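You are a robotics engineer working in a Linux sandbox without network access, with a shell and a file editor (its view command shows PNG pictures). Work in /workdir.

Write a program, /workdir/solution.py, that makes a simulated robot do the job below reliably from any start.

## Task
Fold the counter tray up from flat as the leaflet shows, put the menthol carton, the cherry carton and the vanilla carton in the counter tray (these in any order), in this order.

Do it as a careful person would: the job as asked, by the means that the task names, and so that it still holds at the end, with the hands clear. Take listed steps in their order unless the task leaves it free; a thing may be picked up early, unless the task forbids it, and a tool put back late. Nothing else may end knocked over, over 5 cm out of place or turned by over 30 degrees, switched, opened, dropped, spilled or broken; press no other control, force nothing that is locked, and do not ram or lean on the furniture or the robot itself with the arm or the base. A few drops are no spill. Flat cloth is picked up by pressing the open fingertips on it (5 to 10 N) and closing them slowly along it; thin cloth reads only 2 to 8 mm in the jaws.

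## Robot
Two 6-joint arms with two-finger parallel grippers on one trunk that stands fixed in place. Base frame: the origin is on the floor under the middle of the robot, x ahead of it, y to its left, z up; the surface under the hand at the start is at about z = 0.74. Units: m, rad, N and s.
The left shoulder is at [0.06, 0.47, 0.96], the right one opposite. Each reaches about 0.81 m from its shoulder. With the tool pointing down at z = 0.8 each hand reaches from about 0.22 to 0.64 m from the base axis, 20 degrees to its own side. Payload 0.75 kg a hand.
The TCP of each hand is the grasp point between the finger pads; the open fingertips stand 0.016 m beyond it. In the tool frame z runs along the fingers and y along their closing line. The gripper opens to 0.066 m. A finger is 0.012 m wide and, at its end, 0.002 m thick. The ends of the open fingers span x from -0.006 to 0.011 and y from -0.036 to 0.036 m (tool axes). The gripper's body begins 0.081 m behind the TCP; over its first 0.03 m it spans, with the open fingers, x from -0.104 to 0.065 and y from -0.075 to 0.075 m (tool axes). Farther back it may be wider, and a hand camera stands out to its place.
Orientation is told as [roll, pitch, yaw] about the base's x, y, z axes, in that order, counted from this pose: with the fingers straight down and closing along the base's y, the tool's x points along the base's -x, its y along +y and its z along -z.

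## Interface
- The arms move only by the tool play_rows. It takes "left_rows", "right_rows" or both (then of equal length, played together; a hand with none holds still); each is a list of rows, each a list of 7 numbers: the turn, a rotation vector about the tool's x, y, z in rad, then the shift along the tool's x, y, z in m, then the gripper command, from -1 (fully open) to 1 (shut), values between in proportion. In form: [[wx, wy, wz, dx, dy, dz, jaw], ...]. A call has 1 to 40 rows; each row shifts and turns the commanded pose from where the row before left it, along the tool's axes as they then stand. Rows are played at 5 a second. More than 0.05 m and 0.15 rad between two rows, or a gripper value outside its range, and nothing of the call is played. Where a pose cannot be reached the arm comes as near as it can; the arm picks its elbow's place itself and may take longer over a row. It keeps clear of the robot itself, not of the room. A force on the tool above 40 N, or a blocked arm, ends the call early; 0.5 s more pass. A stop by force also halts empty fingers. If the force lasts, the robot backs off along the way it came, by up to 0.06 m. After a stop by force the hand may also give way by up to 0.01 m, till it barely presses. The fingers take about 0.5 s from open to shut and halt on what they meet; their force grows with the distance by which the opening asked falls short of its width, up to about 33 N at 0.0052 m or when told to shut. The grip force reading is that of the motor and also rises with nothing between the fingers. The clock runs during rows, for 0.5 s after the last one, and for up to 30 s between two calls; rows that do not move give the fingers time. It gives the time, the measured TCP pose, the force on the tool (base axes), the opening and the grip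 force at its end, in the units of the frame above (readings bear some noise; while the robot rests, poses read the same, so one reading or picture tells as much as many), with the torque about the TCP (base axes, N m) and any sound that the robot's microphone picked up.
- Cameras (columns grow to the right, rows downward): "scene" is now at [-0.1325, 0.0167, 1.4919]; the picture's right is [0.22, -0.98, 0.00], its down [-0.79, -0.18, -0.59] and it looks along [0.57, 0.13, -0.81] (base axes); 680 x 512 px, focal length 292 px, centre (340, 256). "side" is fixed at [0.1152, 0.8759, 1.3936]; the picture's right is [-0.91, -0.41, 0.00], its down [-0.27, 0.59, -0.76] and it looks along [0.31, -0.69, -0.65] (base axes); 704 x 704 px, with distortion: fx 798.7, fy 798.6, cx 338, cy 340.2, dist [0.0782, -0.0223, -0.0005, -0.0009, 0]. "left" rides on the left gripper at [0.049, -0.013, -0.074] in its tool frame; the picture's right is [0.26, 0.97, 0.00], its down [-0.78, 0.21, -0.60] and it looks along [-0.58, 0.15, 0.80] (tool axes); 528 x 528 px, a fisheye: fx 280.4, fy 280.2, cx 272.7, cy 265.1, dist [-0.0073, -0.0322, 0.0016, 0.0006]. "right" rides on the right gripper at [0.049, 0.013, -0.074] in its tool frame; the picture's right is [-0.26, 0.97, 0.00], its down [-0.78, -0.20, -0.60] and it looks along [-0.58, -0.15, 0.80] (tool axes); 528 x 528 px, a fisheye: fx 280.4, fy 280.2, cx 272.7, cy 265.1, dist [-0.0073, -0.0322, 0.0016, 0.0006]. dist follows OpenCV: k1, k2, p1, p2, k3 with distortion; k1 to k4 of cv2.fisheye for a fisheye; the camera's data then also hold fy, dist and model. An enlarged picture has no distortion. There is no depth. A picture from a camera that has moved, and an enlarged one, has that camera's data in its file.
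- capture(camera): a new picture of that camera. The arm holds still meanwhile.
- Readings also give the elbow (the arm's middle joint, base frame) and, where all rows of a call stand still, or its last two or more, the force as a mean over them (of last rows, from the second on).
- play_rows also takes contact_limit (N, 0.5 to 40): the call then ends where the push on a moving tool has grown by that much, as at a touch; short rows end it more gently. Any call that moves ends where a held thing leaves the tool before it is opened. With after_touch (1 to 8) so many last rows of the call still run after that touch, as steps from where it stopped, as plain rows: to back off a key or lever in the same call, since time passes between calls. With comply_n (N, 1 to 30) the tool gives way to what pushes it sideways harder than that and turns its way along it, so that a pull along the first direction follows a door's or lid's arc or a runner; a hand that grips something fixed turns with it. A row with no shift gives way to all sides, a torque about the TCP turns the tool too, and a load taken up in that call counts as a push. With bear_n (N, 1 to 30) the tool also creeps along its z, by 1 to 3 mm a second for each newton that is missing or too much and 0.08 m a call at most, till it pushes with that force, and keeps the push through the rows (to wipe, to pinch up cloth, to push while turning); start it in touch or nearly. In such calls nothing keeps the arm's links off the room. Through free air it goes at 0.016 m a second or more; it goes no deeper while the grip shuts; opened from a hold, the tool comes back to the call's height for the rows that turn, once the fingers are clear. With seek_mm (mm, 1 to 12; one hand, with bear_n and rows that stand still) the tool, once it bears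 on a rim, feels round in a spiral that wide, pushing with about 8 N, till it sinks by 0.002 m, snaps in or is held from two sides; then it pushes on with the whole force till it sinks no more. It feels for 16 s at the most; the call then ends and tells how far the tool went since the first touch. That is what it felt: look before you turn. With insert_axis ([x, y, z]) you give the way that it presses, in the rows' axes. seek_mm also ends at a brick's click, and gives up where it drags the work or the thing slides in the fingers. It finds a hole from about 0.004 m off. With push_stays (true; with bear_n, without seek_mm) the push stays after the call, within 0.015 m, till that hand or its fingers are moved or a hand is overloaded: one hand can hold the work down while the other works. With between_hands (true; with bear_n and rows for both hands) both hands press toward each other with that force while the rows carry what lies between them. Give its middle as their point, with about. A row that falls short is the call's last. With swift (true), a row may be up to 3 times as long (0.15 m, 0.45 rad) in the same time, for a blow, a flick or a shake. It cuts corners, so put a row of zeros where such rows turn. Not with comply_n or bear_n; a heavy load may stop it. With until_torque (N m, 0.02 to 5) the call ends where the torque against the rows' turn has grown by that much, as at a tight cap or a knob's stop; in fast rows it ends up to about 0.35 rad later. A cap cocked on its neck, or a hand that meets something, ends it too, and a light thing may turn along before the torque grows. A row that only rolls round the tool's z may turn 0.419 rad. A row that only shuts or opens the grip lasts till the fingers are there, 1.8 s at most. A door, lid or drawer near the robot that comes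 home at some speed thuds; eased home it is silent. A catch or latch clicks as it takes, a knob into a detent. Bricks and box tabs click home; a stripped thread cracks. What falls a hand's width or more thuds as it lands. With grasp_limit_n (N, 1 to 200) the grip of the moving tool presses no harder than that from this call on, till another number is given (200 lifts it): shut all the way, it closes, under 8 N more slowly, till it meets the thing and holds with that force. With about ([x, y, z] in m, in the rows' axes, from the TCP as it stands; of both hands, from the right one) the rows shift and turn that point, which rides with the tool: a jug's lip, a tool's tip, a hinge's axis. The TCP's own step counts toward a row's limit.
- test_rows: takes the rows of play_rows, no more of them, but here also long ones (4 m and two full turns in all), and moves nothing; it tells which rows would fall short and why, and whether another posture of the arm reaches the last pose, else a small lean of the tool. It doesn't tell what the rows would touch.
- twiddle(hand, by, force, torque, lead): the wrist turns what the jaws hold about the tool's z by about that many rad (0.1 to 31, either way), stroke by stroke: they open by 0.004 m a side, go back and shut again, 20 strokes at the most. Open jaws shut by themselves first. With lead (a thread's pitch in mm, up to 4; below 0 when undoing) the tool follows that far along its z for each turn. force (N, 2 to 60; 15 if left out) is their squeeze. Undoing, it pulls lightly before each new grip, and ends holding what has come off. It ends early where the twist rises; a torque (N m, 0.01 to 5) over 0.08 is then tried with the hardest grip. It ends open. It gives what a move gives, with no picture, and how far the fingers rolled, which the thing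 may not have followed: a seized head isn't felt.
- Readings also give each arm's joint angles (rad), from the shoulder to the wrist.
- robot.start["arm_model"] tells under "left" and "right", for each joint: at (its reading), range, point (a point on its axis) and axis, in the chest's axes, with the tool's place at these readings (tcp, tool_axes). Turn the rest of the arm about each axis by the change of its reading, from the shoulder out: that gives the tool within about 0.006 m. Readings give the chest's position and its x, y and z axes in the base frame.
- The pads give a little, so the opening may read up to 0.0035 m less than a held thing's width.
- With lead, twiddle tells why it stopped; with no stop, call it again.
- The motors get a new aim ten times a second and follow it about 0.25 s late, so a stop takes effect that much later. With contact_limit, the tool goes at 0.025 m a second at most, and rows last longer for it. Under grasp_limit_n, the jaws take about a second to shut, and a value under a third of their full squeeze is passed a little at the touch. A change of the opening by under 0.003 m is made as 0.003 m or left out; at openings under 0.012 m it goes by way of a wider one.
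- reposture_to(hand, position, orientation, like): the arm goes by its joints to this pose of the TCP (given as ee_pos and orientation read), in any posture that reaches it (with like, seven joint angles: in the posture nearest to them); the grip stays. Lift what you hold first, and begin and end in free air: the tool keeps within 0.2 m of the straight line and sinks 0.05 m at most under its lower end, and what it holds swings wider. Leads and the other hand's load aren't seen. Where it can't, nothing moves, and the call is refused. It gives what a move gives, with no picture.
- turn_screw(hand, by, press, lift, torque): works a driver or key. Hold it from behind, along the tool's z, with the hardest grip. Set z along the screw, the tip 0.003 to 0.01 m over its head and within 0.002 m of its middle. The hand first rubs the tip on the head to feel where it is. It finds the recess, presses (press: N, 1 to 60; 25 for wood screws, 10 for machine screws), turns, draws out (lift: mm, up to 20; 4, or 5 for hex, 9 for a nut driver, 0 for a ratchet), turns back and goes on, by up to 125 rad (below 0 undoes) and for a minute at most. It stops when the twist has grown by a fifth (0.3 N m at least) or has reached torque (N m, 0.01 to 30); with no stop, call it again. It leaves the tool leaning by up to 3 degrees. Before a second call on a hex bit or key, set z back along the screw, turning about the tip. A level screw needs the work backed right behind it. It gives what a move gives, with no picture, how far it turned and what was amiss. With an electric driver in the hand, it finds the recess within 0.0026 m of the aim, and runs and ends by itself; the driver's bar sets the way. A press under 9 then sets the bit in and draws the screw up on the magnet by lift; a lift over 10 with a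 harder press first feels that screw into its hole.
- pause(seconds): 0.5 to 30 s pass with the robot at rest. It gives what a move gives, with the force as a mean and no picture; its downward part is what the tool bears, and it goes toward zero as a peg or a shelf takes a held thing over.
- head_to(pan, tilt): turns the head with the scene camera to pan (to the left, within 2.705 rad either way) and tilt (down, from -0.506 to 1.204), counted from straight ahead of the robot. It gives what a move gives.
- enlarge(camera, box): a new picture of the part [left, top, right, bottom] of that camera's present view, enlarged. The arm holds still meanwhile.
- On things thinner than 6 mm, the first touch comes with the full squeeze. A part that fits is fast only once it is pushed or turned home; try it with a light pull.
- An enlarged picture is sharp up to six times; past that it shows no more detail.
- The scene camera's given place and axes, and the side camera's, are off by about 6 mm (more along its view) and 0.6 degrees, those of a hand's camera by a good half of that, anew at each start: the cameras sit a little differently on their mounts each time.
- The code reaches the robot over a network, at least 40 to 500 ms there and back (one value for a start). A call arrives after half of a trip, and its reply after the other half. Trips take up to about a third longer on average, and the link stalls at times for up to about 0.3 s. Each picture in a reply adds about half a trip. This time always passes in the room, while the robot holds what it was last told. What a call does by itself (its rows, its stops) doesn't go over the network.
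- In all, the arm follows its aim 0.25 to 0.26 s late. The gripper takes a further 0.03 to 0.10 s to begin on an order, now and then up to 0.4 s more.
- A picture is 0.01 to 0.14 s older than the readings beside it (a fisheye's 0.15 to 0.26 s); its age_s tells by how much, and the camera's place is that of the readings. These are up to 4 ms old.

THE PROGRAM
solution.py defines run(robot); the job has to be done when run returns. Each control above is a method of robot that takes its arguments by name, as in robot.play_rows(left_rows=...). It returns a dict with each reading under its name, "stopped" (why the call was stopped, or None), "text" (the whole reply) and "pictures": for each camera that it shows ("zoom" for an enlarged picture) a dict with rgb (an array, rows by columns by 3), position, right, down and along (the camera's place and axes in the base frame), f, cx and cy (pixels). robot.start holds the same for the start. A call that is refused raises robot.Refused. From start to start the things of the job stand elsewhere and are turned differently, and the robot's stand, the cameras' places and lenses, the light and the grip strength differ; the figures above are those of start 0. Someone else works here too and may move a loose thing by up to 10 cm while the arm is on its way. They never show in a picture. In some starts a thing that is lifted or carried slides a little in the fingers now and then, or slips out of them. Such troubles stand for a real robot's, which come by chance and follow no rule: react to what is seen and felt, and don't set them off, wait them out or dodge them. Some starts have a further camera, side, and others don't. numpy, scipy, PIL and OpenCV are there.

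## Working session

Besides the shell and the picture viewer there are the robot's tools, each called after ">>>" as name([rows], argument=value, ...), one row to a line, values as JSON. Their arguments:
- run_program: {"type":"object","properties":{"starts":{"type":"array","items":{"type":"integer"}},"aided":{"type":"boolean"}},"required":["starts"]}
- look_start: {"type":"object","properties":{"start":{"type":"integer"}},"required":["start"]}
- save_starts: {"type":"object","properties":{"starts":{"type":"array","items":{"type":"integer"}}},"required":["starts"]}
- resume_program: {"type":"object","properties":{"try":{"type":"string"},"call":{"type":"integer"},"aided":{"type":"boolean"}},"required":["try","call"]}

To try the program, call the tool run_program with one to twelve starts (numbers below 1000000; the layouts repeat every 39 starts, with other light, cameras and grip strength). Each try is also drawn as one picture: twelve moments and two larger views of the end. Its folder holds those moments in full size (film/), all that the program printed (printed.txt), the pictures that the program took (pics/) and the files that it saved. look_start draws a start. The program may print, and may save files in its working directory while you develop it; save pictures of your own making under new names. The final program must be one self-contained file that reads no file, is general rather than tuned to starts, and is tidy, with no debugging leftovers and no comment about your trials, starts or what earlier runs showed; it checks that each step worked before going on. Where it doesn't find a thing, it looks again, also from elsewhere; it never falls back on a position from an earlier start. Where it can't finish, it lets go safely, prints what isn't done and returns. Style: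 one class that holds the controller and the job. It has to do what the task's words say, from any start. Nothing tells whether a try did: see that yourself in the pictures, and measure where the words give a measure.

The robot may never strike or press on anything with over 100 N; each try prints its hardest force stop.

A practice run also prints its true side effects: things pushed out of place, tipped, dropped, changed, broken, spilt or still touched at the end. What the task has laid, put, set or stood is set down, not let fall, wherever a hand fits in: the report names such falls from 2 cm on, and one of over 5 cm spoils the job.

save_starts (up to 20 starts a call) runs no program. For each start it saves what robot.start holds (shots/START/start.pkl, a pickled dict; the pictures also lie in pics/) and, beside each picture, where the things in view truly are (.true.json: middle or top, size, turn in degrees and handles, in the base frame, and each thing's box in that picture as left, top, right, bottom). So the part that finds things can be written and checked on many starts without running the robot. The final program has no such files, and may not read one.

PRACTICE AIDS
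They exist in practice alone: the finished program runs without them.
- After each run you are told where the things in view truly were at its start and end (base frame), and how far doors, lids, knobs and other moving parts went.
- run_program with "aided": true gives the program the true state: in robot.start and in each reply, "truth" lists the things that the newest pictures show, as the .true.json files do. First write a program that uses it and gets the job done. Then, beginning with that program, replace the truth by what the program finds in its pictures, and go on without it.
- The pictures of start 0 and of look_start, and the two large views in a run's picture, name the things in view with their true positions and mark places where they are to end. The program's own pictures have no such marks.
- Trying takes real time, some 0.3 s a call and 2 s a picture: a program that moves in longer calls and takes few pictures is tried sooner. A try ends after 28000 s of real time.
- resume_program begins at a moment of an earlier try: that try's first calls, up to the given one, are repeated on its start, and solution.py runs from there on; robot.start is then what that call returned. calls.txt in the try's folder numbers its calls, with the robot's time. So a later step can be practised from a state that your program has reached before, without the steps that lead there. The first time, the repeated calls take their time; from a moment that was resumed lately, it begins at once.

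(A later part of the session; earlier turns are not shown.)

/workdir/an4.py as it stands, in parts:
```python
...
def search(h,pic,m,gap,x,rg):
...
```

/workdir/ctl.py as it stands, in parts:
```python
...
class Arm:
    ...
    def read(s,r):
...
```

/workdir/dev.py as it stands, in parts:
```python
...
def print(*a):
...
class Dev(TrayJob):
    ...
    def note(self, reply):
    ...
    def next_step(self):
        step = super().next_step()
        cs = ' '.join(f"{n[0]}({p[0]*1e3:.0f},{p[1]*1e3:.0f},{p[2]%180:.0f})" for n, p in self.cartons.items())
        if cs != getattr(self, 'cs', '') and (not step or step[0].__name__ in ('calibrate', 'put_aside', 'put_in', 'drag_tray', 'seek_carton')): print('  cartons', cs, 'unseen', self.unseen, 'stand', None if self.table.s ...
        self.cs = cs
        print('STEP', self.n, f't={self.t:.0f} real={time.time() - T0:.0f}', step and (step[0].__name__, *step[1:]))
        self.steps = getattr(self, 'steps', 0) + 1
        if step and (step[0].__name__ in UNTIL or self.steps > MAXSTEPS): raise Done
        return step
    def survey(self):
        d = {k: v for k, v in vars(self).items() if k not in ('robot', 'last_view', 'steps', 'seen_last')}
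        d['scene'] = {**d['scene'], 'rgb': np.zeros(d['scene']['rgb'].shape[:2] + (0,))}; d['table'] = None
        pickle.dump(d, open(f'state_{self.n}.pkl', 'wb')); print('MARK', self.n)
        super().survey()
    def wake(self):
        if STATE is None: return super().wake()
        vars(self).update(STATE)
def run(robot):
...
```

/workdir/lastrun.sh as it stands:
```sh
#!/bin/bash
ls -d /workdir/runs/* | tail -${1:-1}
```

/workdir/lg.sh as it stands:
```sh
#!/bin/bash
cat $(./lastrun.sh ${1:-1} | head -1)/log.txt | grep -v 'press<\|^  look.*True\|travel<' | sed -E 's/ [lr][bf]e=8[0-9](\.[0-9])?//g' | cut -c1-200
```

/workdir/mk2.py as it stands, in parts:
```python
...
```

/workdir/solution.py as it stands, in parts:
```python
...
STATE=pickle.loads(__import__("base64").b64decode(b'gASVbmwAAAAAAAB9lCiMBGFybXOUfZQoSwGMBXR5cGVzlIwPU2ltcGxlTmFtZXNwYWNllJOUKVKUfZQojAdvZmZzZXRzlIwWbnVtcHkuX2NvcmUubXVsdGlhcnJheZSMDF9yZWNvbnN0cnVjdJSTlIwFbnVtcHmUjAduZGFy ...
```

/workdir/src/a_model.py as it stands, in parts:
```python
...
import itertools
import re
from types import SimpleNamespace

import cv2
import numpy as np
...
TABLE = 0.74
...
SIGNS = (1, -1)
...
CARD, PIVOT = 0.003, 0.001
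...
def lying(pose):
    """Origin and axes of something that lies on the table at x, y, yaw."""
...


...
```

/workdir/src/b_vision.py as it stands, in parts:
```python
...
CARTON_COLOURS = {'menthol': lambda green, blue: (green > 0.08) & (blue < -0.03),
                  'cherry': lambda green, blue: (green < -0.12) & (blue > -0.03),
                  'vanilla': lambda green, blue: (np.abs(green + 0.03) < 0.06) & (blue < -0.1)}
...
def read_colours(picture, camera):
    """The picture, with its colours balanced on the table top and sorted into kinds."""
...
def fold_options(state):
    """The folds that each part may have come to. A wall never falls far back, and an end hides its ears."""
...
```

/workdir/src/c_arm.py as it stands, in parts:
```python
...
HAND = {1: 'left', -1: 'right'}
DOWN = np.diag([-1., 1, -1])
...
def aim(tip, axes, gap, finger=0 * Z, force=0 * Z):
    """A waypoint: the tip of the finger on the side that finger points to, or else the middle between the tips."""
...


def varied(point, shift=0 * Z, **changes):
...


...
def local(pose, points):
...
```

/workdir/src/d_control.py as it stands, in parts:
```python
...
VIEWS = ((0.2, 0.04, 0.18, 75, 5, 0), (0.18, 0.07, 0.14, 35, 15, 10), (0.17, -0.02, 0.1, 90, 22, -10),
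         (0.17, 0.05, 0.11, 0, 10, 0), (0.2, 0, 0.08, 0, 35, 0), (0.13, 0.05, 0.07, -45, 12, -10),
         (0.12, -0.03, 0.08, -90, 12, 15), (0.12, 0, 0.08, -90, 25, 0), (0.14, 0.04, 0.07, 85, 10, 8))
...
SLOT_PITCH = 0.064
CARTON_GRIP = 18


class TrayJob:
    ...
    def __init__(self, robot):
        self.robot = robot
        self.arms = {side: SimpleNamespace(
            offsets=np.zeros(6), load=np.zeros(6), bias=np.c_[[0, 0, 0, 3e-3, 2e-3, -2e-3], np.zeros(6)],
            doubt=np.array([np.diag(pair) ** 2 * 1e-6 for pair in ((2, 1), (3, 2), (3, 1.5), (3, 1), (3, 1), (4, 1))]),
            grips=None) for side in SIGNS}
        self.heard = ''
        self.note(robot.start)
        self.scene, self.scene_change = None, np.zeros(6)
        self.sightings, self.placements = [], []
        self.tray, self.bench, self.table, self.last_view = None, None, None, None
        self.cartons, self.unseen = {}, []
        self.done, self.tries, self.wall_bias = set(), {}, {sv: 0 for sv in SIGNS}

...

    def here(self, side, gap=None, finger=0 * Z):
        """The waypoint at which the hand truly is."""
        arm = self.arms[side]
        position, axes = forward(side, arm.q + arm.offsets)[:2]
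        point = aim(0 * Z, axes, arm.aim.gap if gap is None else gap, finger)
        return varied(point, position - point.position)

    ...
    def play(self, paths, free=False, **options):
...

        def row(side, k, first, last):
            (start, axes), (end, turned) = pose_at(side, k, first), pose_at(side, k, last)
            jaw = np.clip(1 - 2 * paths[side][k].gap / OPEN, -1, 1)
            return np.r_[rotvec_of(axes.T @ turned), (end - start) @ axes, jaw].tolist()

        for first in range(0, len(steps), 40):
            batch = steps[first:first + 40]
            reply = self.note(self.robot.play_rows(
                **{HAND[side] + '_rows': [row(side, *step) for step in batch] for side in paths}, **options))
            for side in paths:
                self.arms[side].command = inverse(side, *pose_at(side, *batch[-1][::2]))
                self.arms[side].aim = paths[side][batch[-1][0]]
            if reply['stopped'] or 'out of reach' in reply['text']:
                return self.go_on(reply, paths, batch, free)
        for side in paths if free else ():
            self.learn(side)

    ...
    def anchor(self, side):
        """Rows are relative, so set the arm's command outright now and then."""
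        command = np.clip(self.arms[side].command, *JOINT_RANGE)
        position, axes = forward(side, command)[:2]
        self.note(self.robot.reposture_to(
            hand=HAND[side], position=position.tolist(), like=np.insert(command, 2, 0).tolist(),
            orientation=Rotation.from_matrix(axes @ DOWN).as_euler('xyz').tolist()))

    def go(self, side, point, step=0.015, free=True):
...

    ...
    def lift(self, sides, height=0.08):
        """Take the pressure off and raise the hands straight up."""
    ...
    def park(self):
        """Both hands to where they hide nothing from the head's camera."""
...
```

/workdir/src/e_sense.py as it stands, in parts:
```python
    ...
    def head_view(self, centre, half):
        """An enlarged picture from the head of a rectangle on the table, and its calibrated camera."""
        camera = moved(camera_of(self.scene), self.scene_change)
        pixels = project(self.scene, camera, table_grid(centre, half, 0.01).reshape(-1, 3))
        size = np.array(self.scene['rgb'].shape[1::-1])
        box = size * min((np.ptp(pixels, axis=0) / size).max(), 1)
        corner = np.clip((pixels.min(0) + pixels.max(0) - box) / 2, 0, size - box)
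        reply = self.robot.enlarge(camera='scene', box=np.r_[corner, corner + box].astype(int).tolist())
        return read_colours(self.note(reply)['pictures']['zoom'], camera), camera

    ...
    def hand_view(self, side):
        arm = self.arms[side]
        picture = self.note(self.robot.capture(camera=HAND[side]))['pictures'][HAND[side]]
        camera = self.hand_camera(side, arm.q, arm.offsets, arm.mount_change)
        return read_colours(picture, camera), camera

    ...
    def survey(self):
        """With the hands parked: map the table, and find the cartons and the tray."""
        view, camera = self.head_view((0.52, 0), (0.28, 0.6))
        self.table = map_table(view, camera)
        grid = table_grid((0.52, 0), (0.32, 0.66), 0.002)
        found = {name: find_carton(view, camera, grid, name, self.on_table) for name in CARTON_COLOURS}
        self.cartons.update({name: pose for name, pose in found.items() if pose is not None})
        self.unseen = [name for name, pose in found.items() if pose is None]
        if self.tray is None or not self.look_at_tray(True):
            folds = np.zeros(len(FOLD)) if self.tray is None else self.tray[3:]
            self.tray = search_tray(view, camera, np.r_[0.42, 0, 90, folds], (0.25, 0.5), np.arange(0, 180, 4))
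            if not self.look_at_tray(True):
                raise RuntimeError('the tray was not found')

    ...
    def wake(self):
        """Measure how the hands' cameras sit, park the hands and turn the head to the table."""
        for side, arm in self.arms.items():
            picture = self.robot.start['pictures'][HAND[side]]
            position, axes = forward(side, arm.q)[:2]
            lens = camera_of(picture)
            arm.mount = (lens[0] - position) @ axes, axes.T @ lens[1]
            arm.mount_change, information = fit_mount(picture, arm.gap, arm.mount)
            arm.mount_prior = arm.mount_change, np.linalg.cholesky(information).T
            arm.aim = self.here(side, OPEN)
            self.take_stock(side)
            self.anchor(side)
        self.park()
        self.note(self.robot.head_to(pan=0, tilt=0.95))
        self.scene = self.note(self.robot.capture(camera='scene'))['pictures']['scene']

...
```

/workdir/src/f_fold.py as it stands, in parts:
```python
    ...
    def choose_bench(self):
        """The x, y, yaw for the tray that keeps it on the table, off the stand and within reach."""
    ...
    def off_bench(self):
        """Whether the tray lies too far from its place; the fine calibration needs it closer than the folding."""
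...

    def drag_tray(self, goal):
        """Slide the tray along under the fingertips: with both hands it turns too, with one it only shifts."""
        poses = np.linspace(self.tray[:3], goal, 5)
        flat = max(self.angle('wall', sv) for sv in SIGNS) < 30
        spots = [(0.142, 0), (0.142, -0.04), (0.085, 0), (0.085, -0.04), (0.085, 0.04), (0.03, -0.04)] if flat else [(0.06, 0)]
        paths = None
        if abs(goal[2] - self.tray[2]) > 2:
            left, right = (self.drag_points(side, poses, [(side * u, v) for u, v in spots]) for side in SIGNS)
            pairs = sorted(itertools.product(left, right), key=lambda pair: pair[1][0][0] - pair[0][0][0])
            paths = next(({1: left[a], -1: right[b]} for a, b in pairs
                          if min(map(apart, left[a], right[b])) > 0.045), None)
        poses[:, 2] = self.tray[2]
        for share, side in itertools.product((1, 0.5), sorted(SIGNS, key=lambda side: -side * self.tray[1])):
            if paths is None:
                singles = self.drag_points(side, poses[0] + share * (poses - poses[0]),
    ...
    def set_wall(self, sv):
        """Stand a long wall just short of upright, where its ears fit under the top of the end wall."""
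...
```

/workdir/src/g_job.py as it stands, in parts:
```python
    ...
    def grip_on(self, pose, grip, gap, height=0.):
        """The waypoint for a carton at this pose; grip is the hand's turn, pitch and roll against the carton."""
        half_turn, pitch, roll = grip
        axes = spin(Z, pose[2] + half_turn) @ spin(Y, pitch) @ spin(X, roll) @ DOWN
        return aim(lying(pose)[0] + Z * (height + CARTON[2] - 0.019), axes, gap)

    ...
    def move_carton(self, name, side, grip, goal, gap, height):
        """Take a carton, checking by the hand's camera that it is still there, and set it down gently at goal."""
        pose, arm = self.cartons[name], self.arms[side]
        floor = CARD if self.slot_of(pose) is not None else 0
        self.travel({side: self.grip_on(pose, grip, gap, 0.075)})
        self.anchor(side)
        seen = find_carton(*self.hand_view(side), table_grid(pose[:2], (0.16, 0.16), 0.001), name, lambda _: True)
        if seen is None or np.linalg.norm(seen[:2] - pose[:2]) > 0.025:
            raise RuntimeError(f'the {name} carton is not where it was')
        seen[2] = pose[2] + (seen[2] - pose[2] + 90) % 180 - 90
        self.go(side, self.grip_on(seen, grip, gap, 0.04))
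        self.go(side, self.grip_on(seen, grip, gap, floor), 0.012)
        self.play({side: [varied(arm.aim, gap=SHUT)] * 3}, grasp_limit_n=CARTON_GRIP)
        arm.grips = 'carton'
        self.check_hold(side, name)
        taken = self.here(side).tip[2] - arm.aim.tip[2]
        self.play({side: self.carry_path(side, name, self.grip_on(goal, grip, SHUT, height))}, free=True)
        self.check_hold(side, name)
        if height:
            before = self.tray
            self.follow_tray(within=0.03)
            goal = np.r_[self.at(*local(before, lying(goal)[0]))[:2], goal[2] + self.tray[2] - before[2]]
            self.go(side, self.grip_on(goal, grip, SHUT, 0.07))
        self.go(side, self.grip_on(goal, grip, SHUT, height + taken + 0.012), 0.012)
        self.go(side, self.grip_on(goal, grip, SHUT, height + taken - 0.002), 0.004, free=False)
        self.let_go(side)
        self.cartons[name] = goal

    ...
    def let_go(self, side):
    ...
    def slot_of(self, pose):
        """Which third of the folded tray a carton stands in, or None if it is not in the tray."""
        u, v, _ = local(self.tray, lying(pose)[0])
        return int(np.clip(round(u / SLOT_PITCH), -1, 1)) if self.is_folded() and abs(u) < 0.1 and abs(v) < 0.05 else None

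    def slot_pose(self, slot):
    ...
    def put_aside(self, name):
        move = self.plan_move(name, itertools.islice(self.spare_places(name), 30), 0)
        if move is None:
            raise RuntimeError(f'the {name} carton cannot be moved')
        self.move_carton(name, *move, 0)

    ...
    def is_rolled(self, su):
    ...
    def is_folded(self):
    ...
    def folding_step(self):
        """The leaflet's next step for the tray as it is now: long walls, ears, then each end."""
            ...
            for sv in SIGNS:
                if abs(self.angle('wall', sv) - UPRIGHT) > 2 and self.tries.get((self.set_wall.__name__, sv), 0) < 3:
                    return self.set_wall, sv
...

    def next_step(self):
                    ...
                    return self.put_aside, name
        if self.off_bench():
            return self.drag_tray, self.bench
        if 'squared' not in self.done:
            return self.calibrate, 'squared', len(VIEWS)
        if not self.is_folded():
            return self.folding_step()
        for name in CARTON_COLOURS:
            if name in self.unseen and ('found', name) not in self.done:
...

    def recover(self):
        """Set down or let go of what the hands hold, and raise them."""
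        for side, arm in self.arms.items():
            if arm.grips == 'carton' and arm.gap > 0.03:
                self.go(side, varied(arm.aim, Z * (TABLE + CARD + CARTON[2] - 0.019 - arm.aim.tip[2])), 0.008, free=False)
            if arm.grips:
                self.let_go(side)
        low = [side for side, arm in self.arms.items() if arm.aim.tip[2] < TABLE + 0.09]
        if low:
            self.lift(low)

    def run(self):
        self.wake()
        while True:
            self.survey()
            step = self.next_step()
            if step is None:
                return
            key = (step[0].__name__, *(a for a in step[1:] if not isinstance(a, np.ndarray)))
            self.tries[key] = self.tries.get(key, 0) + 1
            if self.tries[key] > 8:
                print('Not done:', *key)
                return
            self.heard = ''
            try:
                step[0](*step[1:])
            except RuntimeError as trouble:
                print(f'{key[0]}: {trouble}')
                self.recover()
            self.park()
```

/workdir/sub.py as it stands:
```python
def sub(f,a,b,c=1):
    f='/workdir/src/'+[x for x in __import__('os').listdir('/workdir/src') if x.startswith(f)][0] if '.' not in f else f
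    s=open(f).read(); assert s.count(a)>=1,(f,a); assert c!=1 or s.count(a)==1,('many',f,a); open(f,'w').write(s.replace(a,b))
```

View /workdir/runs/076_start33/film.png

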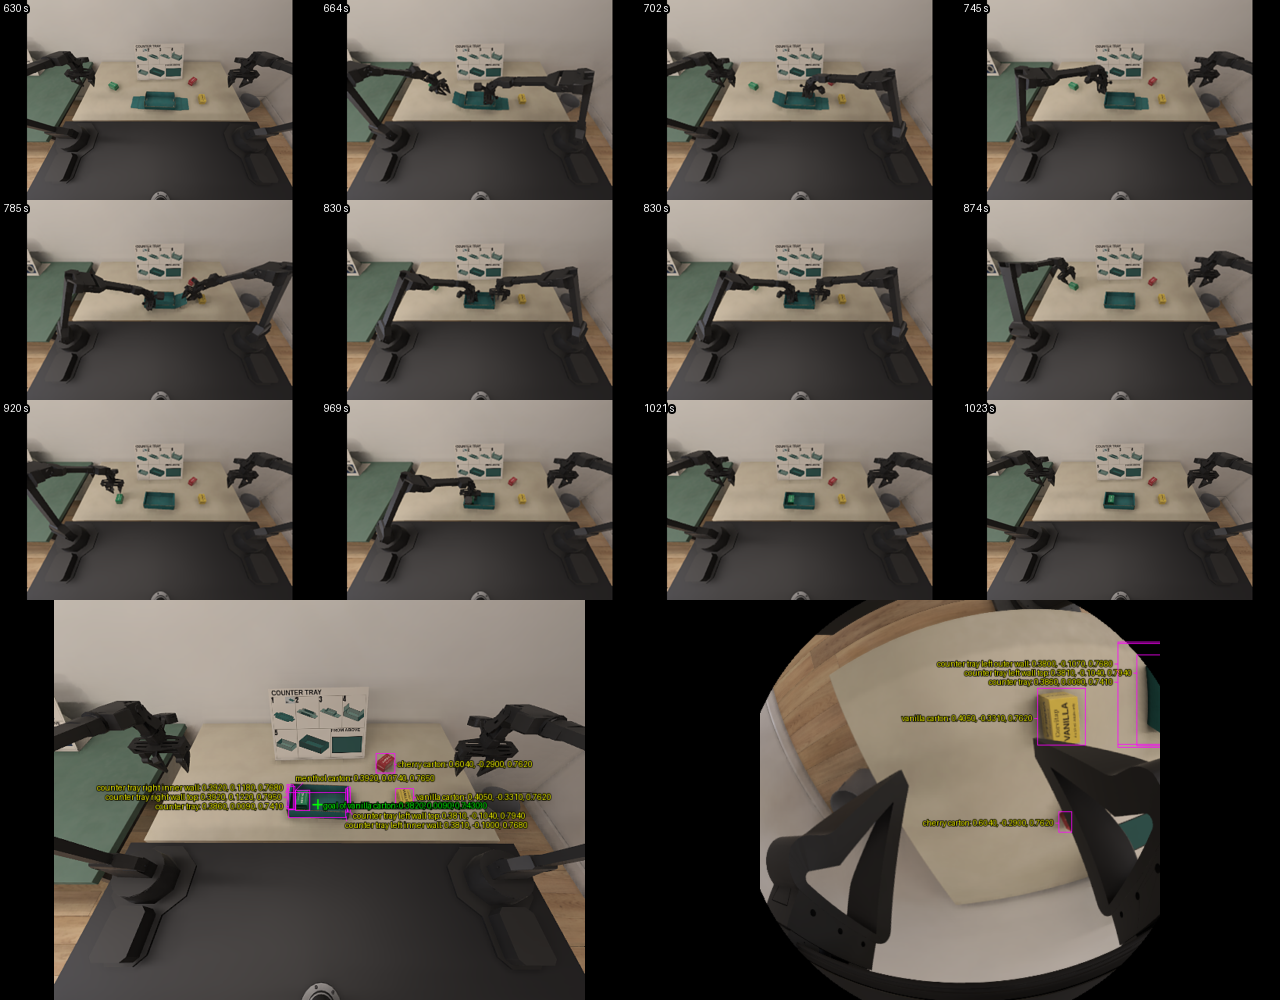

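```bash
cd /workdir; python3 - <<'E'
from sub import sub
sub('e_',"parts, centre = fold_options(self.tray) if folds_too and 'squared' in self.done else {}, self.tray","folding = 'squared' in self.done and 'folded' not in self.done\n        parts, centre = fold_options(self.tray) if folds_too and folding else {}, self.tray")
sub('e_',"""        if 'squared' not in self.done:
            self.tray[3:] = 0
""","""        if not folding:
            self.tray[3:] = 90 * ('folded' in self.done)
""")
sub('g_',"""    def is_folded(self):
        return all(self.is_rolled(su) and ('seated', su) in self.done for su in SIGNS)

""","")
sub('g_',"""        if self.bench is None:
            self.bench = self.choose_bench()
""","""        if self.bench is None:
            self.bench = self.choose_bench()
        if all(self.is_rolled(su) and ('seated', su) in self.done for su in SIGNS):
            self.done.add('folded')
""")
sub('g_',"if not self.is_folded():","if 'folded' not in self.done:",0)
sub('g_',"self.is_folded()","'folded' in self.done",0)
E
python3 mk2.py -r 076 441 -m 8 && echo ok
```

```text
ok
```

>>> resume_program(try="076_start33", call=441, aided=true)

```text
start 33: the program ran to its end; ended at 961 s after 56 calls; force stops 0; side effects: none; picture: runs/077_start33/film.png
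truly, at the start (base frame, m): counter tray middle [0.383, 0.014, 0.741], turned 88.0 degrees; menthol carton middle [0.546, 0.413, 0.762], turned -117.0 degrees; counter tray inside top [0.379, 0.014, 0.743], turned 88.0 degrees; cherry carton middle [0.604, -0.29, 0.762], turned 134.0 degrees; vanilla carton middle [0.396, -0.309, 0.762], turned -142.0 degrees; counter tray right wall top middle [0.388, 0.186, 0.741], turned to 0.0 degrees (shut 90.0, open 0.0); counter tray right outer wall middle [0.387, 0.156, 0.741], turned to 0.0 degrees (shut 90.0, open 0.0); counter tray right inner wall middle [0.389, 0.216, 0.741], turned to 0.0 degrees (shut 90.0, open 0.0); counter tray right back ear middle [0.3, 0.156, 0.741], turned to 0.0 degrees (shut 90.0, open 0.0); counter tray right front ear middle [0.474, 0.151, 0.741], turned to 0.0 degrees (shut 90.0, open 0.0); counter tray back wall middle [0.295, 0.016, 0.741], turned to 0.0 degrees (shut 90.0, open 0.0); counter tray front wall middle [0.472, 0.012, 0.741], turned to 0.0 degrees (shut 90.0, open 0.0); counter tray left inner wall middle [0.378, -0.188, 0.741], turned to 0.0 degrees (shut 90.0, open 0.0); counter tray left wall top middle [0.379, -0.158, 0.741], turned to 0.0 degrees (shut 90.0, open 0.0); counter tray left outer wall middle [0.38, -0.129, 0.741], turned to 0.0 degrees (shut 90.0, open 0.0); counter tray left back ear middle [0.293, -0.123, 0.741], turned to 0.0 degrees (shut 90.0, open 0.0)
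truly, at the end (base frame, m): counter tray middle [0.39, 0.006, 0.741], turned 87.0 degrees; menthol carton middle [0.393, 0.071, 0.765], turned 177.0 degrees; counter tray inside top [0.386, 0.006, 0.743], turned 87.0 degrees; cherry carton middle [0.389, -0.058, 0.765], turned -1.0 degrees; vanilla carton middle [0.39, 0.005, 0.765], turned 178.0 degrees; counter tray right wall top middle [0.395, 0.119, 0.795], turned to 90.2 degrees (shut 90.0, open 0.0); counter tray right outer wall middle [0.395, 0.122, 0.768], turned to 89.5 degrees (shut 90.0, open 0.0); counter tray left wall top middle [0.385, -0.107, 0.794], turned to 91.3 degrees (shut 90.0, open 0.0); counter tray right inner wall middle [0.395, 0.115, 0.768], turned to 89.0 degrees (shut 90.0, open 0.0); counter tray left outer wall middle [0.384, -0.11, 0.768], turned to 89.5 degrees (shut 90.0, open 0.0); counter tray left back ear middle [0.35, -0.105, 0.767], turned to 89.5 degrees (shut 90.0, open 0.0); counter tray left front ear middle [0.419, -0.108, 0.767], turned to 89.5 degrees (shut 90.0, open 0.0); counter tray left inner wall middle [0.385, -0.103, 0.768], turned to 87.9 degrees (shut 90.0, open 0.0)
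truly, parts that move: counter tray right wall top turns from 90 (shut) to 0 (open) degrees: 0 at the start, 0 to 90.3 on the way, 90.2 at the end; counter tray right outer wall turns from 90 (shut) to 0 (open) degrees: 0 at the start, 0 to 89.5 on the way, 89.5 at the end; counter tray right inner wall turns from 90 (shut) to 0 (open) degrees: 0 at the start, 0 to 89 on the way, 89 at the end; counter tray right back ear turns from 90 (shut) to 0 (open) degrees: 0 at the start, 0 to 0 on the way, 0 at the end; counter tray right front ear turns from 90 (shut) to 0 (open) degrees: 0 at the start, 0 to 0 on the way, 0 at the end; counter tray back wall turns from 90 (shut) to 0 (open) degrees: 0 at the start, 0 to 89.4 on the way, 89.4 at the end; counter tray front wall turns from 90 (shut) to 0 (open) degrees: 0 at the start, 0 to 89.4 on the way, 89.4 at the end; counter tray left inner wall turns from 90 (shut) to 0 (open) degrees: 0 at the start, 0 to 110.2 on the way, 87.9 at the end
```

```bash
cd /workdir; ./lg.sh | sed -E 's/ ([lr](be|fe|iw|ow|wt)|[bf]w)=?[0-9.]*//g'
```

```text
MARK 441
 LOOK 443 True (395.7,6.3,88.0) | true (389,5,87,t0) 
STEP 443 t=866 real=4 ('put_in', 'menthol')
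  447 go<move_carton l@[418,-136,65] e[-0.3 -0.9  0.8] F[2,-2,4] g66 
  448 go<move_carton l@[418,-136,25] e[ 0.3  0.2 -0.2] F[2,-1,3] g66 
  449 move_carton<put_in l@[418,-136,25] e[-0.1  0.3 -1.4] F[-1,0,5] g43 (389,5,87,t0)
  450 move_carton<put_in l@[64,0,100] e[ 0.2  1.7 -0.7] F[-7,9,-1] g43 
  452 go<move_carton l@[64,0,95] e[ 0.5 -1.3  0.3] F[-6,8,0] g43 
  453 go<move_carton l@[64,0,39] e[ 0.2 -0.6  0.2] F[1,-1,3] g43 
  454 go<move_carton l@[64,0,25] e[-0.2  0.   1.9] F[2,0,9] g43 (389,5,87,t0)
  455 let_go<move_carton l@[64,0,25] e[0.  0.1 2. ] F[-2,2,0] g51 (389,5,87,t0)
  456 lift<let_go l@[64,0,97] e[0.3 0.1 0.7] F[0,0,-5] g51 (389,5,87,t0)
MARK 459
 LOOK 461 True (395.7,6.2,88.0) | true (389,5,87,t0) l
  cartons m(407,74,175) c(617,-285,133) v(415,-328,1) unseen [] stand [ 67.  -19.2  65.4  21.6] bench [390.   0.  90.]
STEP 461 t=897 real=18 ('put_in', 'cherry')
  465 go<move_carton r@[-287,-228,65] e[ 0.3 -0.7 -0.2] F[4,3,3] g66 
  466 go<move_carton r@[-287,-228,25] e[-1.2  0.8 -1.2] F[-1,0,2] g66 
  467 move_carton<put_in r@[-287,-228,25] e[-2.1  0.5 -5.7] F[9,3,4] g43 (389,5,87,t0)
  468 move_carton<put_in r@[-64,0,100] e[-1.2  0.5 -0.2] F[-8,-9,0] g43 
  470 go<move_carton r@[-64,0,95] e[0.8 0.8 0.3] F[-8,-9,1] g43 
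  471 go<move_carton r@[-64,0,34] e[-0.4  0.8 -1.1] F[1,1,2] g43 
  472 go<move_carton r@[-64,0,20] e[0.3 1.6 3.6] F[1,0,6] g43 (390,6,87,t0)
  473 let_go<move_carton r@[-64,0,20] e[0.5 1.5 3.5] F[-1,-2,-1] g51 (390,6,87,t0)
  474 lift<let_go r@[-64,0,92] e[0.3 0.6 0.2] F[0,-2,-6] g51 (390,6,87,t0)
MARK 477
 LOOK 479 True (396.1,7.8,88.0) | true (390,6,87,t0) l
  cartons m(407,74,174) c(403,-58,2) v(415,-328,1) unseen [] stand [ 67.  -19.2  65.4  21.6] bench [390.   0.  90.]
STEP 479 t=930 real=33 ('put_in', 'vanilla')
  483 go<move_carton r@[-337,-29,65] e[1.2 0.  1.7] F[2,2,4] g66 
  484 go<move_carton r@[-337,-29,25] e[1.2 1.3 1.2] F[3,0,3] g66 
  485 move_carton<put_in r@[-337,-29,25] e[ 0.2  0.7 -0.8] F[-1,-1,3] g43 (390,6,87,t0)
  486 move_carton<put_in r@[0,0,100] e[ 0.3 -0.4 -0.2] F[-11,-16,-2] g43 
  488 go<move_carton r@[0,0,95] e[-1.2  0.2 -2.5] F[5,7,-3] g43 
  489 go<move_carton r@[0,0,39] e[-1.  -1.  -1.9] F[0,1,2] g43 
  490 go<move_carton r@[0,0,25] e[-0.6  0.   3.7] F[-6,-8,8] g43 (390,6,87,t0)
  491 let_go<move_carton r@[0,0,25] e[-0.5  0.2  3.4] F[5,7,1] g51 (390,6,87,t0)
  492 lift<let_go r@[0,0,97] e[ 0.7 -0.6  1.1] F[-1,-2,-5] g51 (390,6,87,t0)
MARK 495
 LOOK 497 True (396.2,7.9,88.0) | true (390,6,87,t0) l
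  cartons m(407,74,174) c(403,-57,1) v(404,8,177) unseen [] stand [ 67.4 -19.6  65.4  21.6] bench [390.   0.  90.]
STEP 497 t=960 real=46 None
```

```bash
cd /workdir; python3 - <<'E'
from sub import sub
sub('d_','''    def here(self, side''','''    def call(self, control, **arguments):
        try:
            return self.note(getattr(self.robot, control)(**arguments))
        except self.robot.Refused as refusal:
            raise RuntimeError(f'{control} was refused ({refusal})') from None

    def here(self, side''')
sub('d_','''            reply = self.note(self.robot.play_rows(
                **{HAND[side] + '_rows': [row(side, *step) for step in batch] for side in paths}, **options))
''','''            rows = {HAND[side] + '_rows': [row(side, *step) for step in batch] for side in paths}
            reply = self.call('play_rows', **rows, **options)
''')
sub('d_','''        self.note(self.robot.reposture_to(
            hand=HAND[side], position=position.tolist(), like=np.insert(command, 2, 0).tolist(),
            orientation=Rotation.from_matrix(axes @ DOWN).as_euler('xyz').tolist()))
''','''        self.call('reposture_to', hand=HAND[side], position=position.tolist(), like=np.insert(command, 2, 0).tolist(),
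                  orientation=Rotation.from_matrix(axes @ DOWN).as_euler('xyz').tolist())
''')
sub('e_','''        reply = self.robot.enlarge(camera='scene', box=np.r_[corner, corner + box].astype(int).tolist())
        return read_colours(self.note(reply)['pictures']['zoom'], camera), camera''','''        reply = self.call('enlarge', camera='scene', box=np.r_[corner, corner + box].astype(int).tolist())
        return read_colours(reply['pictures']['zoom'], camera), camera''')
sub('e_',"self.note(self.robot.capture(camera=HAND[side]))","self.call('capture', camera=HAND[side])")
sub('e_',"self.note(self.robot.head_to(pan=0, tilt=0.95))","self.call('head_to', pan=0, tilt=0.95)")
sub('e_',"self.note(self.robot.capture(camera='scene'))","self.call('capture', camera='scene')")
sub('e_','''            self.anchor(side)
        self.park()
        self.call''','''            self.anchor(side)
        self.call''')
sub('e_',"sit, park the hands and turn","sit, and turn")
s=open('src/g_job.py').read()
a=s.index('    def recover(self):')
s=s[:a]+'''    def recover(self):
        """Set down or let go of what the hands hold, and raise them."""
        for side, arm in self.arms.items():
            if arm.grips == 'carton' and arm.gap > 0.03:
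                with suppress(RuntimeError):
                    self.go(side, varied(arm.aim, Z * (TABLE + CARD + GRIP_HEIGHT - arm.aim.tip[2])), 0.008, free=False)
            if arm.grips:
                with suppress(RuntimeError):
                    self.let_go(side)
        for side, arm in self.arms.items():
            if arm.aim.tip[2] < TABLE + 0.09:
                with suppress(RuntimeError):
                    self.lift([side])

    def attempt(self, step, *arguments):
        """Try a step, and tell whether it went through."""
        self.heard = ''
        try:
            step(*arguments)
        except RuntimeError as trouble:
            print(f'{step.__name__}: {trouble}')
            self.recover()
            return False
        return True

    def run(self):
        """Look and take the next step, till nothing is left to do or one step has been tried too often."""
        self.wake()
        while any(self.attempt(self.survey) for _ in range(4)):
            step = self.next_step()
            if step is None:
                return
            self.tries[step] += 1
            if self.tries[step] > MOST_TRIES:
                break
            self.attempt(*step)
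        missing = [f'putting in the {name} carton' for name in CARTON_COLOURS
                   if name not in self.cartons or self.slot_of(self.cartons[name]) is None]
        print('Not done:', ', '.join(['folding the tray'] * ('folded' not in self.done) + missing))
'''
s=s.replace('CARTON[2] - 0.019','GRIP_HEIGHT')
open('src/g_job.py','w').write(s)
sub('g_',"self.tries.get((self.set_wall.__name__, sv), 0)","self.tries[self.set_wall, sv]")
sub('g_',"""        if self.off_bench():
            return self.drag_tray, self.bench
        if 'squared' not in self.done:
            return self.calibrate, 'squared', len(VIEWS)
        if 'folded' not in self.done:
            return self.folding_step()
""","""            if self.off_bench():
                return self.drag_tray,
            if 'squared' not in self.done:
                return self.calibrate, 'squared', len(VIEWS)
            return self.folding_step()
""")
sub('g_',"""        if move is None:
            return self.put_aside(name)
""","""        if move is None:
            return self.drag_tray() if self.off_bench() and self.tries[self.put_in, name] % 2 else self.put_aside(name)
""")
sub('g_',"""        u, v, _ = local(self.tray, lying(pose)[0])
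        return int(np.clip(round(u / SLOT_PITCH), -1, 1)) if 'folded' in self.done and abs(u) < 0.1 and abs(v) < 0.05 else None
""","""        if 'folded' not in self.done:
            return None
        u, v, _ = local(self.tray, lying(pose)[0])
        return int(np.clip(round(u / SLOT_PITCH), -1, 1)) if abs(u) < 0.1 and abs(v) < 0.05 else None
""")
sub('f_',"def drag_tray(self, goal):","def drag_tray(self):")
sub('f_',"np.linspace(self.tray[:3], goal, 5)","np.linspace(self.tray[:3], self.bench, 5)")
sub('f_',"abs(goal[2] - self.tray[2])","abs(self.bench[2] - self.tray[2])")
sub('f_',".__name__","",0)
sub('d_',"set(), {}, {sv","set(), Counter(), {sv")
sub('d_',"CARTON_GRIP = 18\n","GRIP_HEIGHT, GRIP_FORCE = 0.025, 18\nMOST_TRIES = 8\n")
sub('g_',"CARTON_GRIP","GRIP_FORCE")
sub('a_',"import re\n","import re\nfrom collections import Counter\nfrom contextlib import suppress\n")
sub('e_','''        """With the hands parked: map the table, and find the cartons and the tray."""
''','''        """Park the hands, map the table, and find the cartons and the tray."""
        self.park()
''')
# dev: state without bound methods
sub('dev.py',"d['table'] = None","d['table'] = None; d['tries'] = {(k[0].__name__, *k[1:]): n for k, n in self.tries.items()}")
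sub('dev.py',"vars(self).update(STATE)","vars(self).update(STATE); self.tries = Counter({(getattr(self, k[0]), *k[1:]): n for k, n in STATE['tries'].items()})")
sub('dev.py',"'last_view', 'steps', 'seen_last')","'last_view', 'steps', 'seen_last')")
E
cat > sm.py <<'E'
import sys,glob,re
runs=sorted(glob.glob('/workdir/runs/*'))
sel=runs[-int(sys.argv[1]):] if len(sys.argv)==2 and len(sys.argv[1])<3 else [r for a in sys.argv[1:] for r in runs if r.split('/')[-1].startswith(a)]
for r in sel:
    try: L=open(r+'/log.txt').read().split('\n')
    except Exception:
        print(r[14:],'printed:',open(r+'/printed.txt').read()[-600:]); continue
    o=[]; mark=0; worst=0
    for l in L:
        if l.startswith('MARK'): mark=l.split()[1]
        elif l.startswith('STEP'):
            last=l; m=re.search(r'real=\d+ (.*)',l)[1]; m=re.sub(r"[()' ]",'',m).rstrip(',').replace('_wall','').replace('fold_','').replace('_end','').replace('calibrate,','')
            o.append(f'{m}@{mark}')
        elif l.startswith('   >>'):
            if 'click' in l: o.append('['+l.split('heard: ')[-1].replace('click','c').replace(', ','')+']')
            else: o.append('[!'+l[6:110]+']')
        elif l and not l.startswith(' '): o.append('\n   ERR '+l[:170]+'\n  ')
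    print(r[14:],re.search(r't=\d+ real=\d+',last)[0],' '.join(o))
E
python3 mk2.py && echo ok
```

```text
ok
```

>>> run_program(starts=[0,26,24], aided=true)

```text
start 0: the program ran to its end; ended at 15 s after 10 calls; force stops 0; side effects: none; picture: runs/078_start0/film.png
truly, at the start (base frame, m): counter tray middle [0.502, 0.354, 0.741], turned -79.0 degrees; menthol carton middle [0.437, 0.057, 0.762], turned 22.0 degrees; counter tray inside top [0.506, 0.355, 0.743], turned -79.0 degrees; cherry carton middle [0.304, -0.304, 0.762], turned -1.0 degrees; vanilla carton middle [0.449, -0.108, 0.762], turned 39.0 degrees; counter tray right front ear middle [0.444, 0.2, 0.741], turned to 0.0 degrees (shut 90.0, open 0.0); counter tray front wall middle [0.416, 0.337, 0.741], turned to 0.0 degrees (shut 90.0, open 0.0); counter tray right outer wall middle [0.53, 0.214, 0.741], turned to 0.0 degrees (shut 90.0, open 0.0); counter tray right wall top middle [0.536, 0.185, 0.741], turned to 0.0 degrees (shut 90.0, open 0.0); counter tray right inner wall middle [0.542, 0.156, 0.741], turned to 0.0 degrees (shut 90.0, open 0.0); counter tray left front ear middle [0.39, 0.474, 0.741], turned to 0.0 degrees (shut 90.0, open 0.0); counter tray right back ear middle [0.615, 0.234, 0.741], turned to 0.0 degrees (shut 90.0, open 0.0); counter tray back wall middle [0.589, 0.371, 0.741], turned to 0.0 degrees (shut 90.0, open 0.0); counter tray left outer wall middle [0.474, 0.494, 0.741], turned to 0.0 degrees (shut 90.0, open 0.0)
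truly, at the end (base frame, m): counter tray middle [0.502, 0.354, 0.741], turned -79.0 degrees; menthol carton middle [0.437, 0.057, 0.762], turned 22.0 degrees; counter tray inside top [0.506, 0.355, 0.743], turned -79.0 degrees; cherry carton middle [0.304, -0.304, 0.762], turned -1.0 degrees; vanilla carton middle [0.449, -0.108, 0.762], turned 39.0 degrees; counter tray left front ear middle [0.39, 0.474, 0.741], turned to 0.0 degrees (shut 90.0, open 0.0); counter tray left outer wall middle [0.474, 0.494, 0.741], turned to 0.0 degrees (shut 90.0, open 0.0); counter tray left wall top middle [0.468, 0.523, 0.741], turned to 0.0 degrees (shut 90.0, open 0.0); counter tray left inner wall middle [0.462, 0.552, 0.741], turned to 0.0 degrees (shut 90.0, open 0.0); counter tray left back ear middle [0.56, 0.508, 0.741], turned to 0.0 degrees (shut 90.0, open 0.0); counter tray front wall middle [0.416, 0.337, 0.741], turned to 0.0 degrees (shut 90.0, open 0.0); counter tray right inner wall middle [0.542, 0.156, 0.741], turned to 0.0 degrees (shut 90.0, open 0.0); counter tray right front ear middle [0.444, 0.2, 0.741], turned to 0.0 degrees (shut 90.0, open 0.0); counter tray back wall middle [0.589, 0.371, 0.741], turned to 0.0 degrees (shut 90.0, open 0.0); counter tray right wall top middle [0.536, 0.185, 0.741], turned to 0.0 degrees (shut 90.0, open 0.0); counter tray right outer wall middle [0.53, 0.214, 0.741], turned to 0.0 degrees (shut 90.0, open 0.0)
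truly, parts that move: counter tray right front ear turns from 90 (shut) to 0 (open) degrees: 0 at the start, 0 to 0 on the way, 0 at the end; counter tray front wall turns from 90 (shut) to 0 (open) degrees: 0 at the start, 0 to 0 on the way, 0 at the end; counter tray right outer wall turns from 90 (shut) to 0 (open) degrees: 0 at the start, 0 to 0 on the way, 0 at the end; counter tray right wall top turns from 90 (shut) to 0 (open) degrees: 0 at the start, 0 to 0 on the way, 0 at the end; counter tray right inner wall turns from 90 (shut) to 0 (open) degrees: 0 at the start, 0 to 0 on the way, 0 at the end; counter tray left front ear turns from 90 (shut) to 0 (open) degrees: 0 at the start, 0 to 0 on the way, 0 at the end; counter tray right back ear turns from 90 (shut) to 0 (open) degrees: 0 at the start, 0 to 0 on the way, 0 at the end; counter tray back wall turns from 90 (shut) to 0 (open) degrees: 0 at the start, 0 to 0 on the way, 0 at the end

start 26: the program ran to its end; ended at 1492 s after 680 calls; force stops 1, the hardest at 40 N; side effects: none; picture: runs/078_start26/film.png
truly, at the start (base frame, m): counter tray middle [0.307, 0.025, 0.741], turned 91.0 degrees; menthol carton middle [0.42, 0.388, 0.762], turned 135.0 degrees; counter tray inside top [0.303, 0.025, 0.743], turned 91.0 degrees; cherry carton middle [0.474, -0.293, 0.762], turned 78.0 degrees; vanilla carton middle [0.354, -0.288, 0.762], turned -134.0 degrees; counter tray left inner wall middle [0.309, -0.177, 0.741], turned to 0.0 degrees (shut 90.0, open 0.0); counter tray left wall top middle [0.308, -0.147, 0.741], turned to 0.0 degrees (shut 90.0, open 0.0); counter tray left outer wall middle [0.308, -0.117, 0.741], turned to 0.0 degrees (shut 90.0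, open 0.0); counter tray left front ear middle [0.395, -0.114, 0.741], turned to 0.0 degrees (shut 90.0, open 0.0); counter tray left back ear middle [0.221, -0.115, 0.741], turned to 0.0 degrees (shut 90.0, open 0.0); counter tray right outer wall middle [0.306, 0.168, 0.741], turned to 0.0 degrees (shut 90.0, open 0.0); counter tray right front ear middle [0.392, 0.165, 0.741], turned to 0.0 degrees (shut 90.0, open 0.0); counter tray right wall top middle [0.305, 0.197, 0.741], turned to 0.0 degrees (shut 90.0, open 0.0); counter tray front wall middle [0.395, 0.026, 0.741], turned to 0.0 degrees (shut 90.0, open 0.0); counter tray right inner wall middle [0.305, 0.227, 0.741], turned to 0.0 degrees (shut 90.0, open 0.0); counter tray right back ear middle [0.219, 0.164, 0.741], turned to 0.0 degrees (shut 90.0, open 0.0)
truly, at the end (base frame, m): counter tray middle [0.379, 0.006, 0.741], turned 93.0 degrees; menthol carton middle [0.379, 0.055, 0.765], turned -177.0 degrees; counter tray inside top [0.375, 0.006, 0.743], turned 93.0 degrees; cherry carton middle [0.384, -0.057, 0.765], turned 3.0 degrees; vanilla carton middle [0.397, -0.396, 0.762], turned -179.0 degrees; counter tray right wall top middle [0.372, 0.154, 0.786], turned to 55.3 degrees (shut 90.0, open 0.0); counter tray right inner wall middle [0.373, 0.127, 0.794], turned to 63.3 degrees (shut 90.0, open 0.0); counter tray right outer wall middle [0.373, 0.138, 0.762], turned to 51.5 degrees (shut 90.0, open 0.0); counter tray right front ear middle [0.409, 0.121, 0.768], turned to 87.3 degrees (shut 90.0, open 0.0); counter tray right back ear middle [0.339, 0.118, 0.768], turned to 87.9 degrees (shut 90.0, open 0.0); counter tray left wall top middle [0.385, -0.106, 0.794], turned to 90.6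 degrees (shut 90.0, open 0.0); counter tray left outer wall middle [0.385, -0.11, 0.768], turned to 89.4 degrees (shut 90.0, open 0.0); counter tray left back ear middle [0.35, -0.108, 0.768], turned to 89.5 degrees (shut 90.0, open 0.0); counter tray left inner wall middle [0.385, -0.103, 0.768], turned to 88.7 degrees (shut 90.0, open 0.0); counter tray left front ear middle [0.42, -0.105, 0.768], turned to 89.5 degrees (shut 90.0, open 0.0)
truly, parts that move: counter tray left inner wall turns from 90 (shut) to 0 (open) degrees: 0 at the start, -0.2 to 110.5 on the way, 88.7 at the end; counter tray left wall top turns from 90 (shut) to 0 (open) degrees: 0 at the start, -0.6 to 99.6 on the way, 90.6 at the end; counter tray left outer wall turns from 90 (shut) to 0 (open) degrees: 0 at the start, -0.6 to 90.4 on the way, 89.4 at the end; counter tray left front ear turns from 90 (shut) to 0 (open) degrees: 0 at the start, -35.3 to 166.5 on the way, 89.5 at the end; counter tray left back ear turns from 90 (shut) to 0 (open) degrees: 0 at the start, -61.2 to 163.5 on the way, 89.5 at the end; counter tray right outer wall turns from 90 (shut) to 0 (open) degrees: 0 at the start, -2.9 to 90.4 on the way, 51.5 at the end; counter tray right front ear turns from 90 (shut) to 0 (open) degrees: 0 at the start, -35.3 to 167.6 on the way, 87.3 at the end; counter tray right wall top turns from 90 (shut) to 0 (open) degrees: 0 at the start, -1 to 99.6 on the way, 55.3 at the end

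start 24: the program ran to its end; ended at 1464 s after 632 calls; force stops 4, the hardest at 40 N; side effects: none; picture: runs/078_start24/film.png
truly, at the start (base frame, m): counter tray middle [0.356, -0.016, 0.741], turned -141.0 degrees; menthol carton middle [0.508, 0.364, 0.762], turned -9.0 degrees; counter tray inside top [0.359, -0.019, 0.743], turned -141.0 degrees; cherry carton middle [0.429, -0.262, 0.762], turned 85.0 degrees; vanilla carton middle [0.303, -0.272, 0.762], turned 174.0 degrees; counter tray front wall middle [0.301, 0.053, 0.741], turned to 0.0 degrees (shut 90.0, open 0.0); counter tray left front ear middle [0.411, 0.139, 0.741], turned to 0.0 degrees (shut 90.0, open 0.0); counter tray right back ear middle [0.301, -0.17, 0.741], turned to 0.0 degrees (shut 90.0, open 0.0); counter tray left outer wall middle [0.467, 0.073, 0.741], turned to 0.0 degrees (shut 90.0, open 0.0); counter tray left wall top middle [0.491, 0.092, 0.741], turned to 0.0 degrees (shut 90.0, open 0.0); counter tray back wall middle [0.411, -0.084, 0.741], turned to 0.0 degrees (shut 90.0, open 0.0); counter tray left inner wall middle [0.514, 0.11, 0.741], turned to 0.0 degrees (shut 90.0, open 0.0); counter tray left back ear middle [0.519, 0.004, 0.741], turned to 0.0 degrees (shut 90.0, open 0.0); counter tray right front ear middle [0.193, -0.035, 0.741], turned to 0.0 degrees (shut 90.0, open 0.0); counter tray right outer wall middle [0.245, -0.105, 0.741], turned to 0.0 degrees (shut 90.0, open 0.0); counter tray right wall top middle [0.221, -0.123, 0.741], turned to 0.0 degrees (shut 90.0, open 0.0)
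truly, at the end (base frame, m): counter tray middle [0.383, -0.01, 0.741], turned -98.0 degrees; menthol carton middle [0.508, 0.364, 0.762], turned -9.0 degrees; counter tray inside top [0.387, -0.01, 0.743], turned -98.0 degrees; cherry carton middle [0.403, -0.336, 0.762], turned 0.0 degrees; vanilla carton middle [0.286, -0.334, 0.762], turned -179.0 degrees; counter tray left wall top middle [0.404, 0.137, 0.785], turned to 75.9 degrees (shut 90.0, open 0.0); counter tray left inner wall middle [0.402, 0.12, 0.809], turned to -1.7 degrees (shut 90.0, open 0.0); counter tray right wall top middle [0.368, -0.121, 0.796], turned to 69.9 degrees (shut 90.0, open 0.0); counter tray right outer wall middle [0.368, -0.125, 0.768], turned to 89.6 degrees (shut 90.0, open 0.0); counter tray left outer wall middle [0.402, 0.122, 0.762], turned to 50.0 degrees (shut 90.0, open 0.0); counter tray right back ear middle [0.403, -0.126, 0.768], turned to 89.5 degrees (shut 90.0, open 0.0); counter tray right inner wall middle [0.369, -0.116, 0.771], turned to 106.0 degrees (shut 90.0, open 0.0); counter tray left front ear middle [0.364, 0.109, 0.768], turned to 85.3 degrees (shut 90.0, open 0.0); counter tray right front ear middle [0.333, -0.116, 0.768], turned to 89.5 degrees (shut 90.0, open 0.0); counter tray left back ear middle [0.434, 0.098, 0.768], turned to 87.5 degrees (shut 90.0, open 0.0)
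truly, parts that move: counter tray front wall turns from 90 (shut) to 0 (open) degrees: 0 at the start, 0 to 154.9 on the way, 88.1 at the end; counter tray left front ear turns from 90 (shut) to 0 (open) degrees: 0 at the start, -57 to 161.4 on the way, 85.3 at the end; counter tray right back ear turns from 90 (shut) to 0 (open) degrees: 0 at the start, -40.7 to 168.6 on the way, 89.5 at the end; counter tray left outer wall turns from 90 (shut) to 0 (open) degrees: 0 at the start, -2.2 to 90.4 on the way, 50 at the end; counter tray left wall top turns from 90 (shut) to 0 (open) degrees: 0 at the start, -0.8 to 141.3 on the way, 75.9 at the end; counter tray back wall turns from 90 (shut) to 0 (open) degrees: 0 at the start, 0 to 149.9 on the way, 87.2 at the end; counter tray left inner wall turns from 90 (shut) to 0 (open) degrees: 0 at the start, -38.2 to 110.7 on the way, -1.7 at the end; counter tray left back ear turns from 90 (shut) to 0 (open) degrees: 0 at the start, -40.7 to 167.9 on the way, 87.5 at the end
```

```bash
cd /workdir; python3 sm.py 3
```

```text
078_start0 t=9 real=7 rough,4@4 
   ERR Traceback (most recent call last):
   
   ERR TypeError: unsupported operand type(s) for -: 'NoneType' and 'float'
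  
078_start24 t=1462 real=706 rough,4@4 put_aside,cherry@25 put_aside,vanilla@41 drag_tray@57 drag_tray@71 squared,9@85 crack@121 raise_near@139 scoop,-1@159 crease,-1@175 crease,-1@198 crease,1@216 crease,1@238 ear,1,1@256 ear,1,-1@278 ear,-1,1@300 ear,-1,-1@322 raise,1@344 set,-1@363 roll,1@374 seat,1@393 seat,1@406 raise,-1@419 roll,-1@438 seat,-1@456 seat,-1@469 roll,1@482 [!stopped in row 18 (left hand): the force on the tool passed its limit at 40 N (the readings are from aft] 
   ERR roll_end: the move was stopped (stopped in row 18 (left hand): the force on the tool passed its limit at 40 N (the readings are from after the stop); the commanded pose i
   roll,1@499 [!stopped in row 18 (left hand): the force on the tool passed its limit at 40 N (the readings are from aft] 
   ERR roll_end: the move was stopped (stopped in row 18 (left hand): the force on the tool passed its limit at 40 N (the readings are from after the stop); the commanded pose i
   roll,1@516 [!stopped in row 18 (left hand): the force on the tool passed its limit at 40 N (the readings are from aft] 
   ERR roll_end: the move was stopped (stopped in row 18 (left hand): the force on the tool passed its limit at 40 N (the readings are from after the stop); the commanded pose i
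   roll,1@534 [!stopped in row 18 (left hand): the force on the tool passed its limit at 40 N (the readings are from aft] 
   ERR roll_end: the move was stopped (stopped in row 18 (left hand): the force on the tool passed its limit at 40 N (the readings are from after the stop); the commanded pose i
   drag_tray@551 drag_tray@563 drag_tray@575 drag_tray@588 drag_tray@601 drag_tray@614 drag_tray@627 
   ERR Not done: folding the tray, putting in the menthol carton, putting in the cherry carton, putting in the vanilla carton
  
078_start26 t=1490 real=704 rough,4@4 put_aside,vanilla@25 drag_tray@41 squared,9@54 crack@91 scoop,-1@110 [!stopped in row 9 (right hand): the force on the tool passed its limit at 40 N (the readings are from aft] 
   ERR scoop_wall: the move was stopped (stopped in row 9 (right hand): the force on the tool passed its limit at 40 N (the readings are from after the stop); the commanded pose
   raise_near@127 scoop,-1@148 crease,-1@164 crease,-1@187 crease,-1@205 drag_tray@223 crease,1@236 crease,1@259 crease,1@278 ear,1,1@297 ear,1,-1@319 drag_tray@342 ear,-1,1@355 ear,-1,-1@377 raise,1@399 set,-1@418 roll,1@429 seat,1@447 seat,1@459 raise,-1@472 roll,-1@491 seat,-1@509 [cc] put_in,menthol@521 put_in,cherry@539 
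   ERR put_in: the tray has been moved
   put_in,vanilla@555 put_in,vanilla@571 put_in,vanilla@587 put_in,vanilla@603 put_in,vanilla@619 put_in,vanilla@635 put_in,vanilla@651 put_in,vanilla@667 
   ERR put_in: the vanilla carton is not where it was
   put_in,vanilla@675 
   ERR Not done: putting in the vanilla carton
  
```

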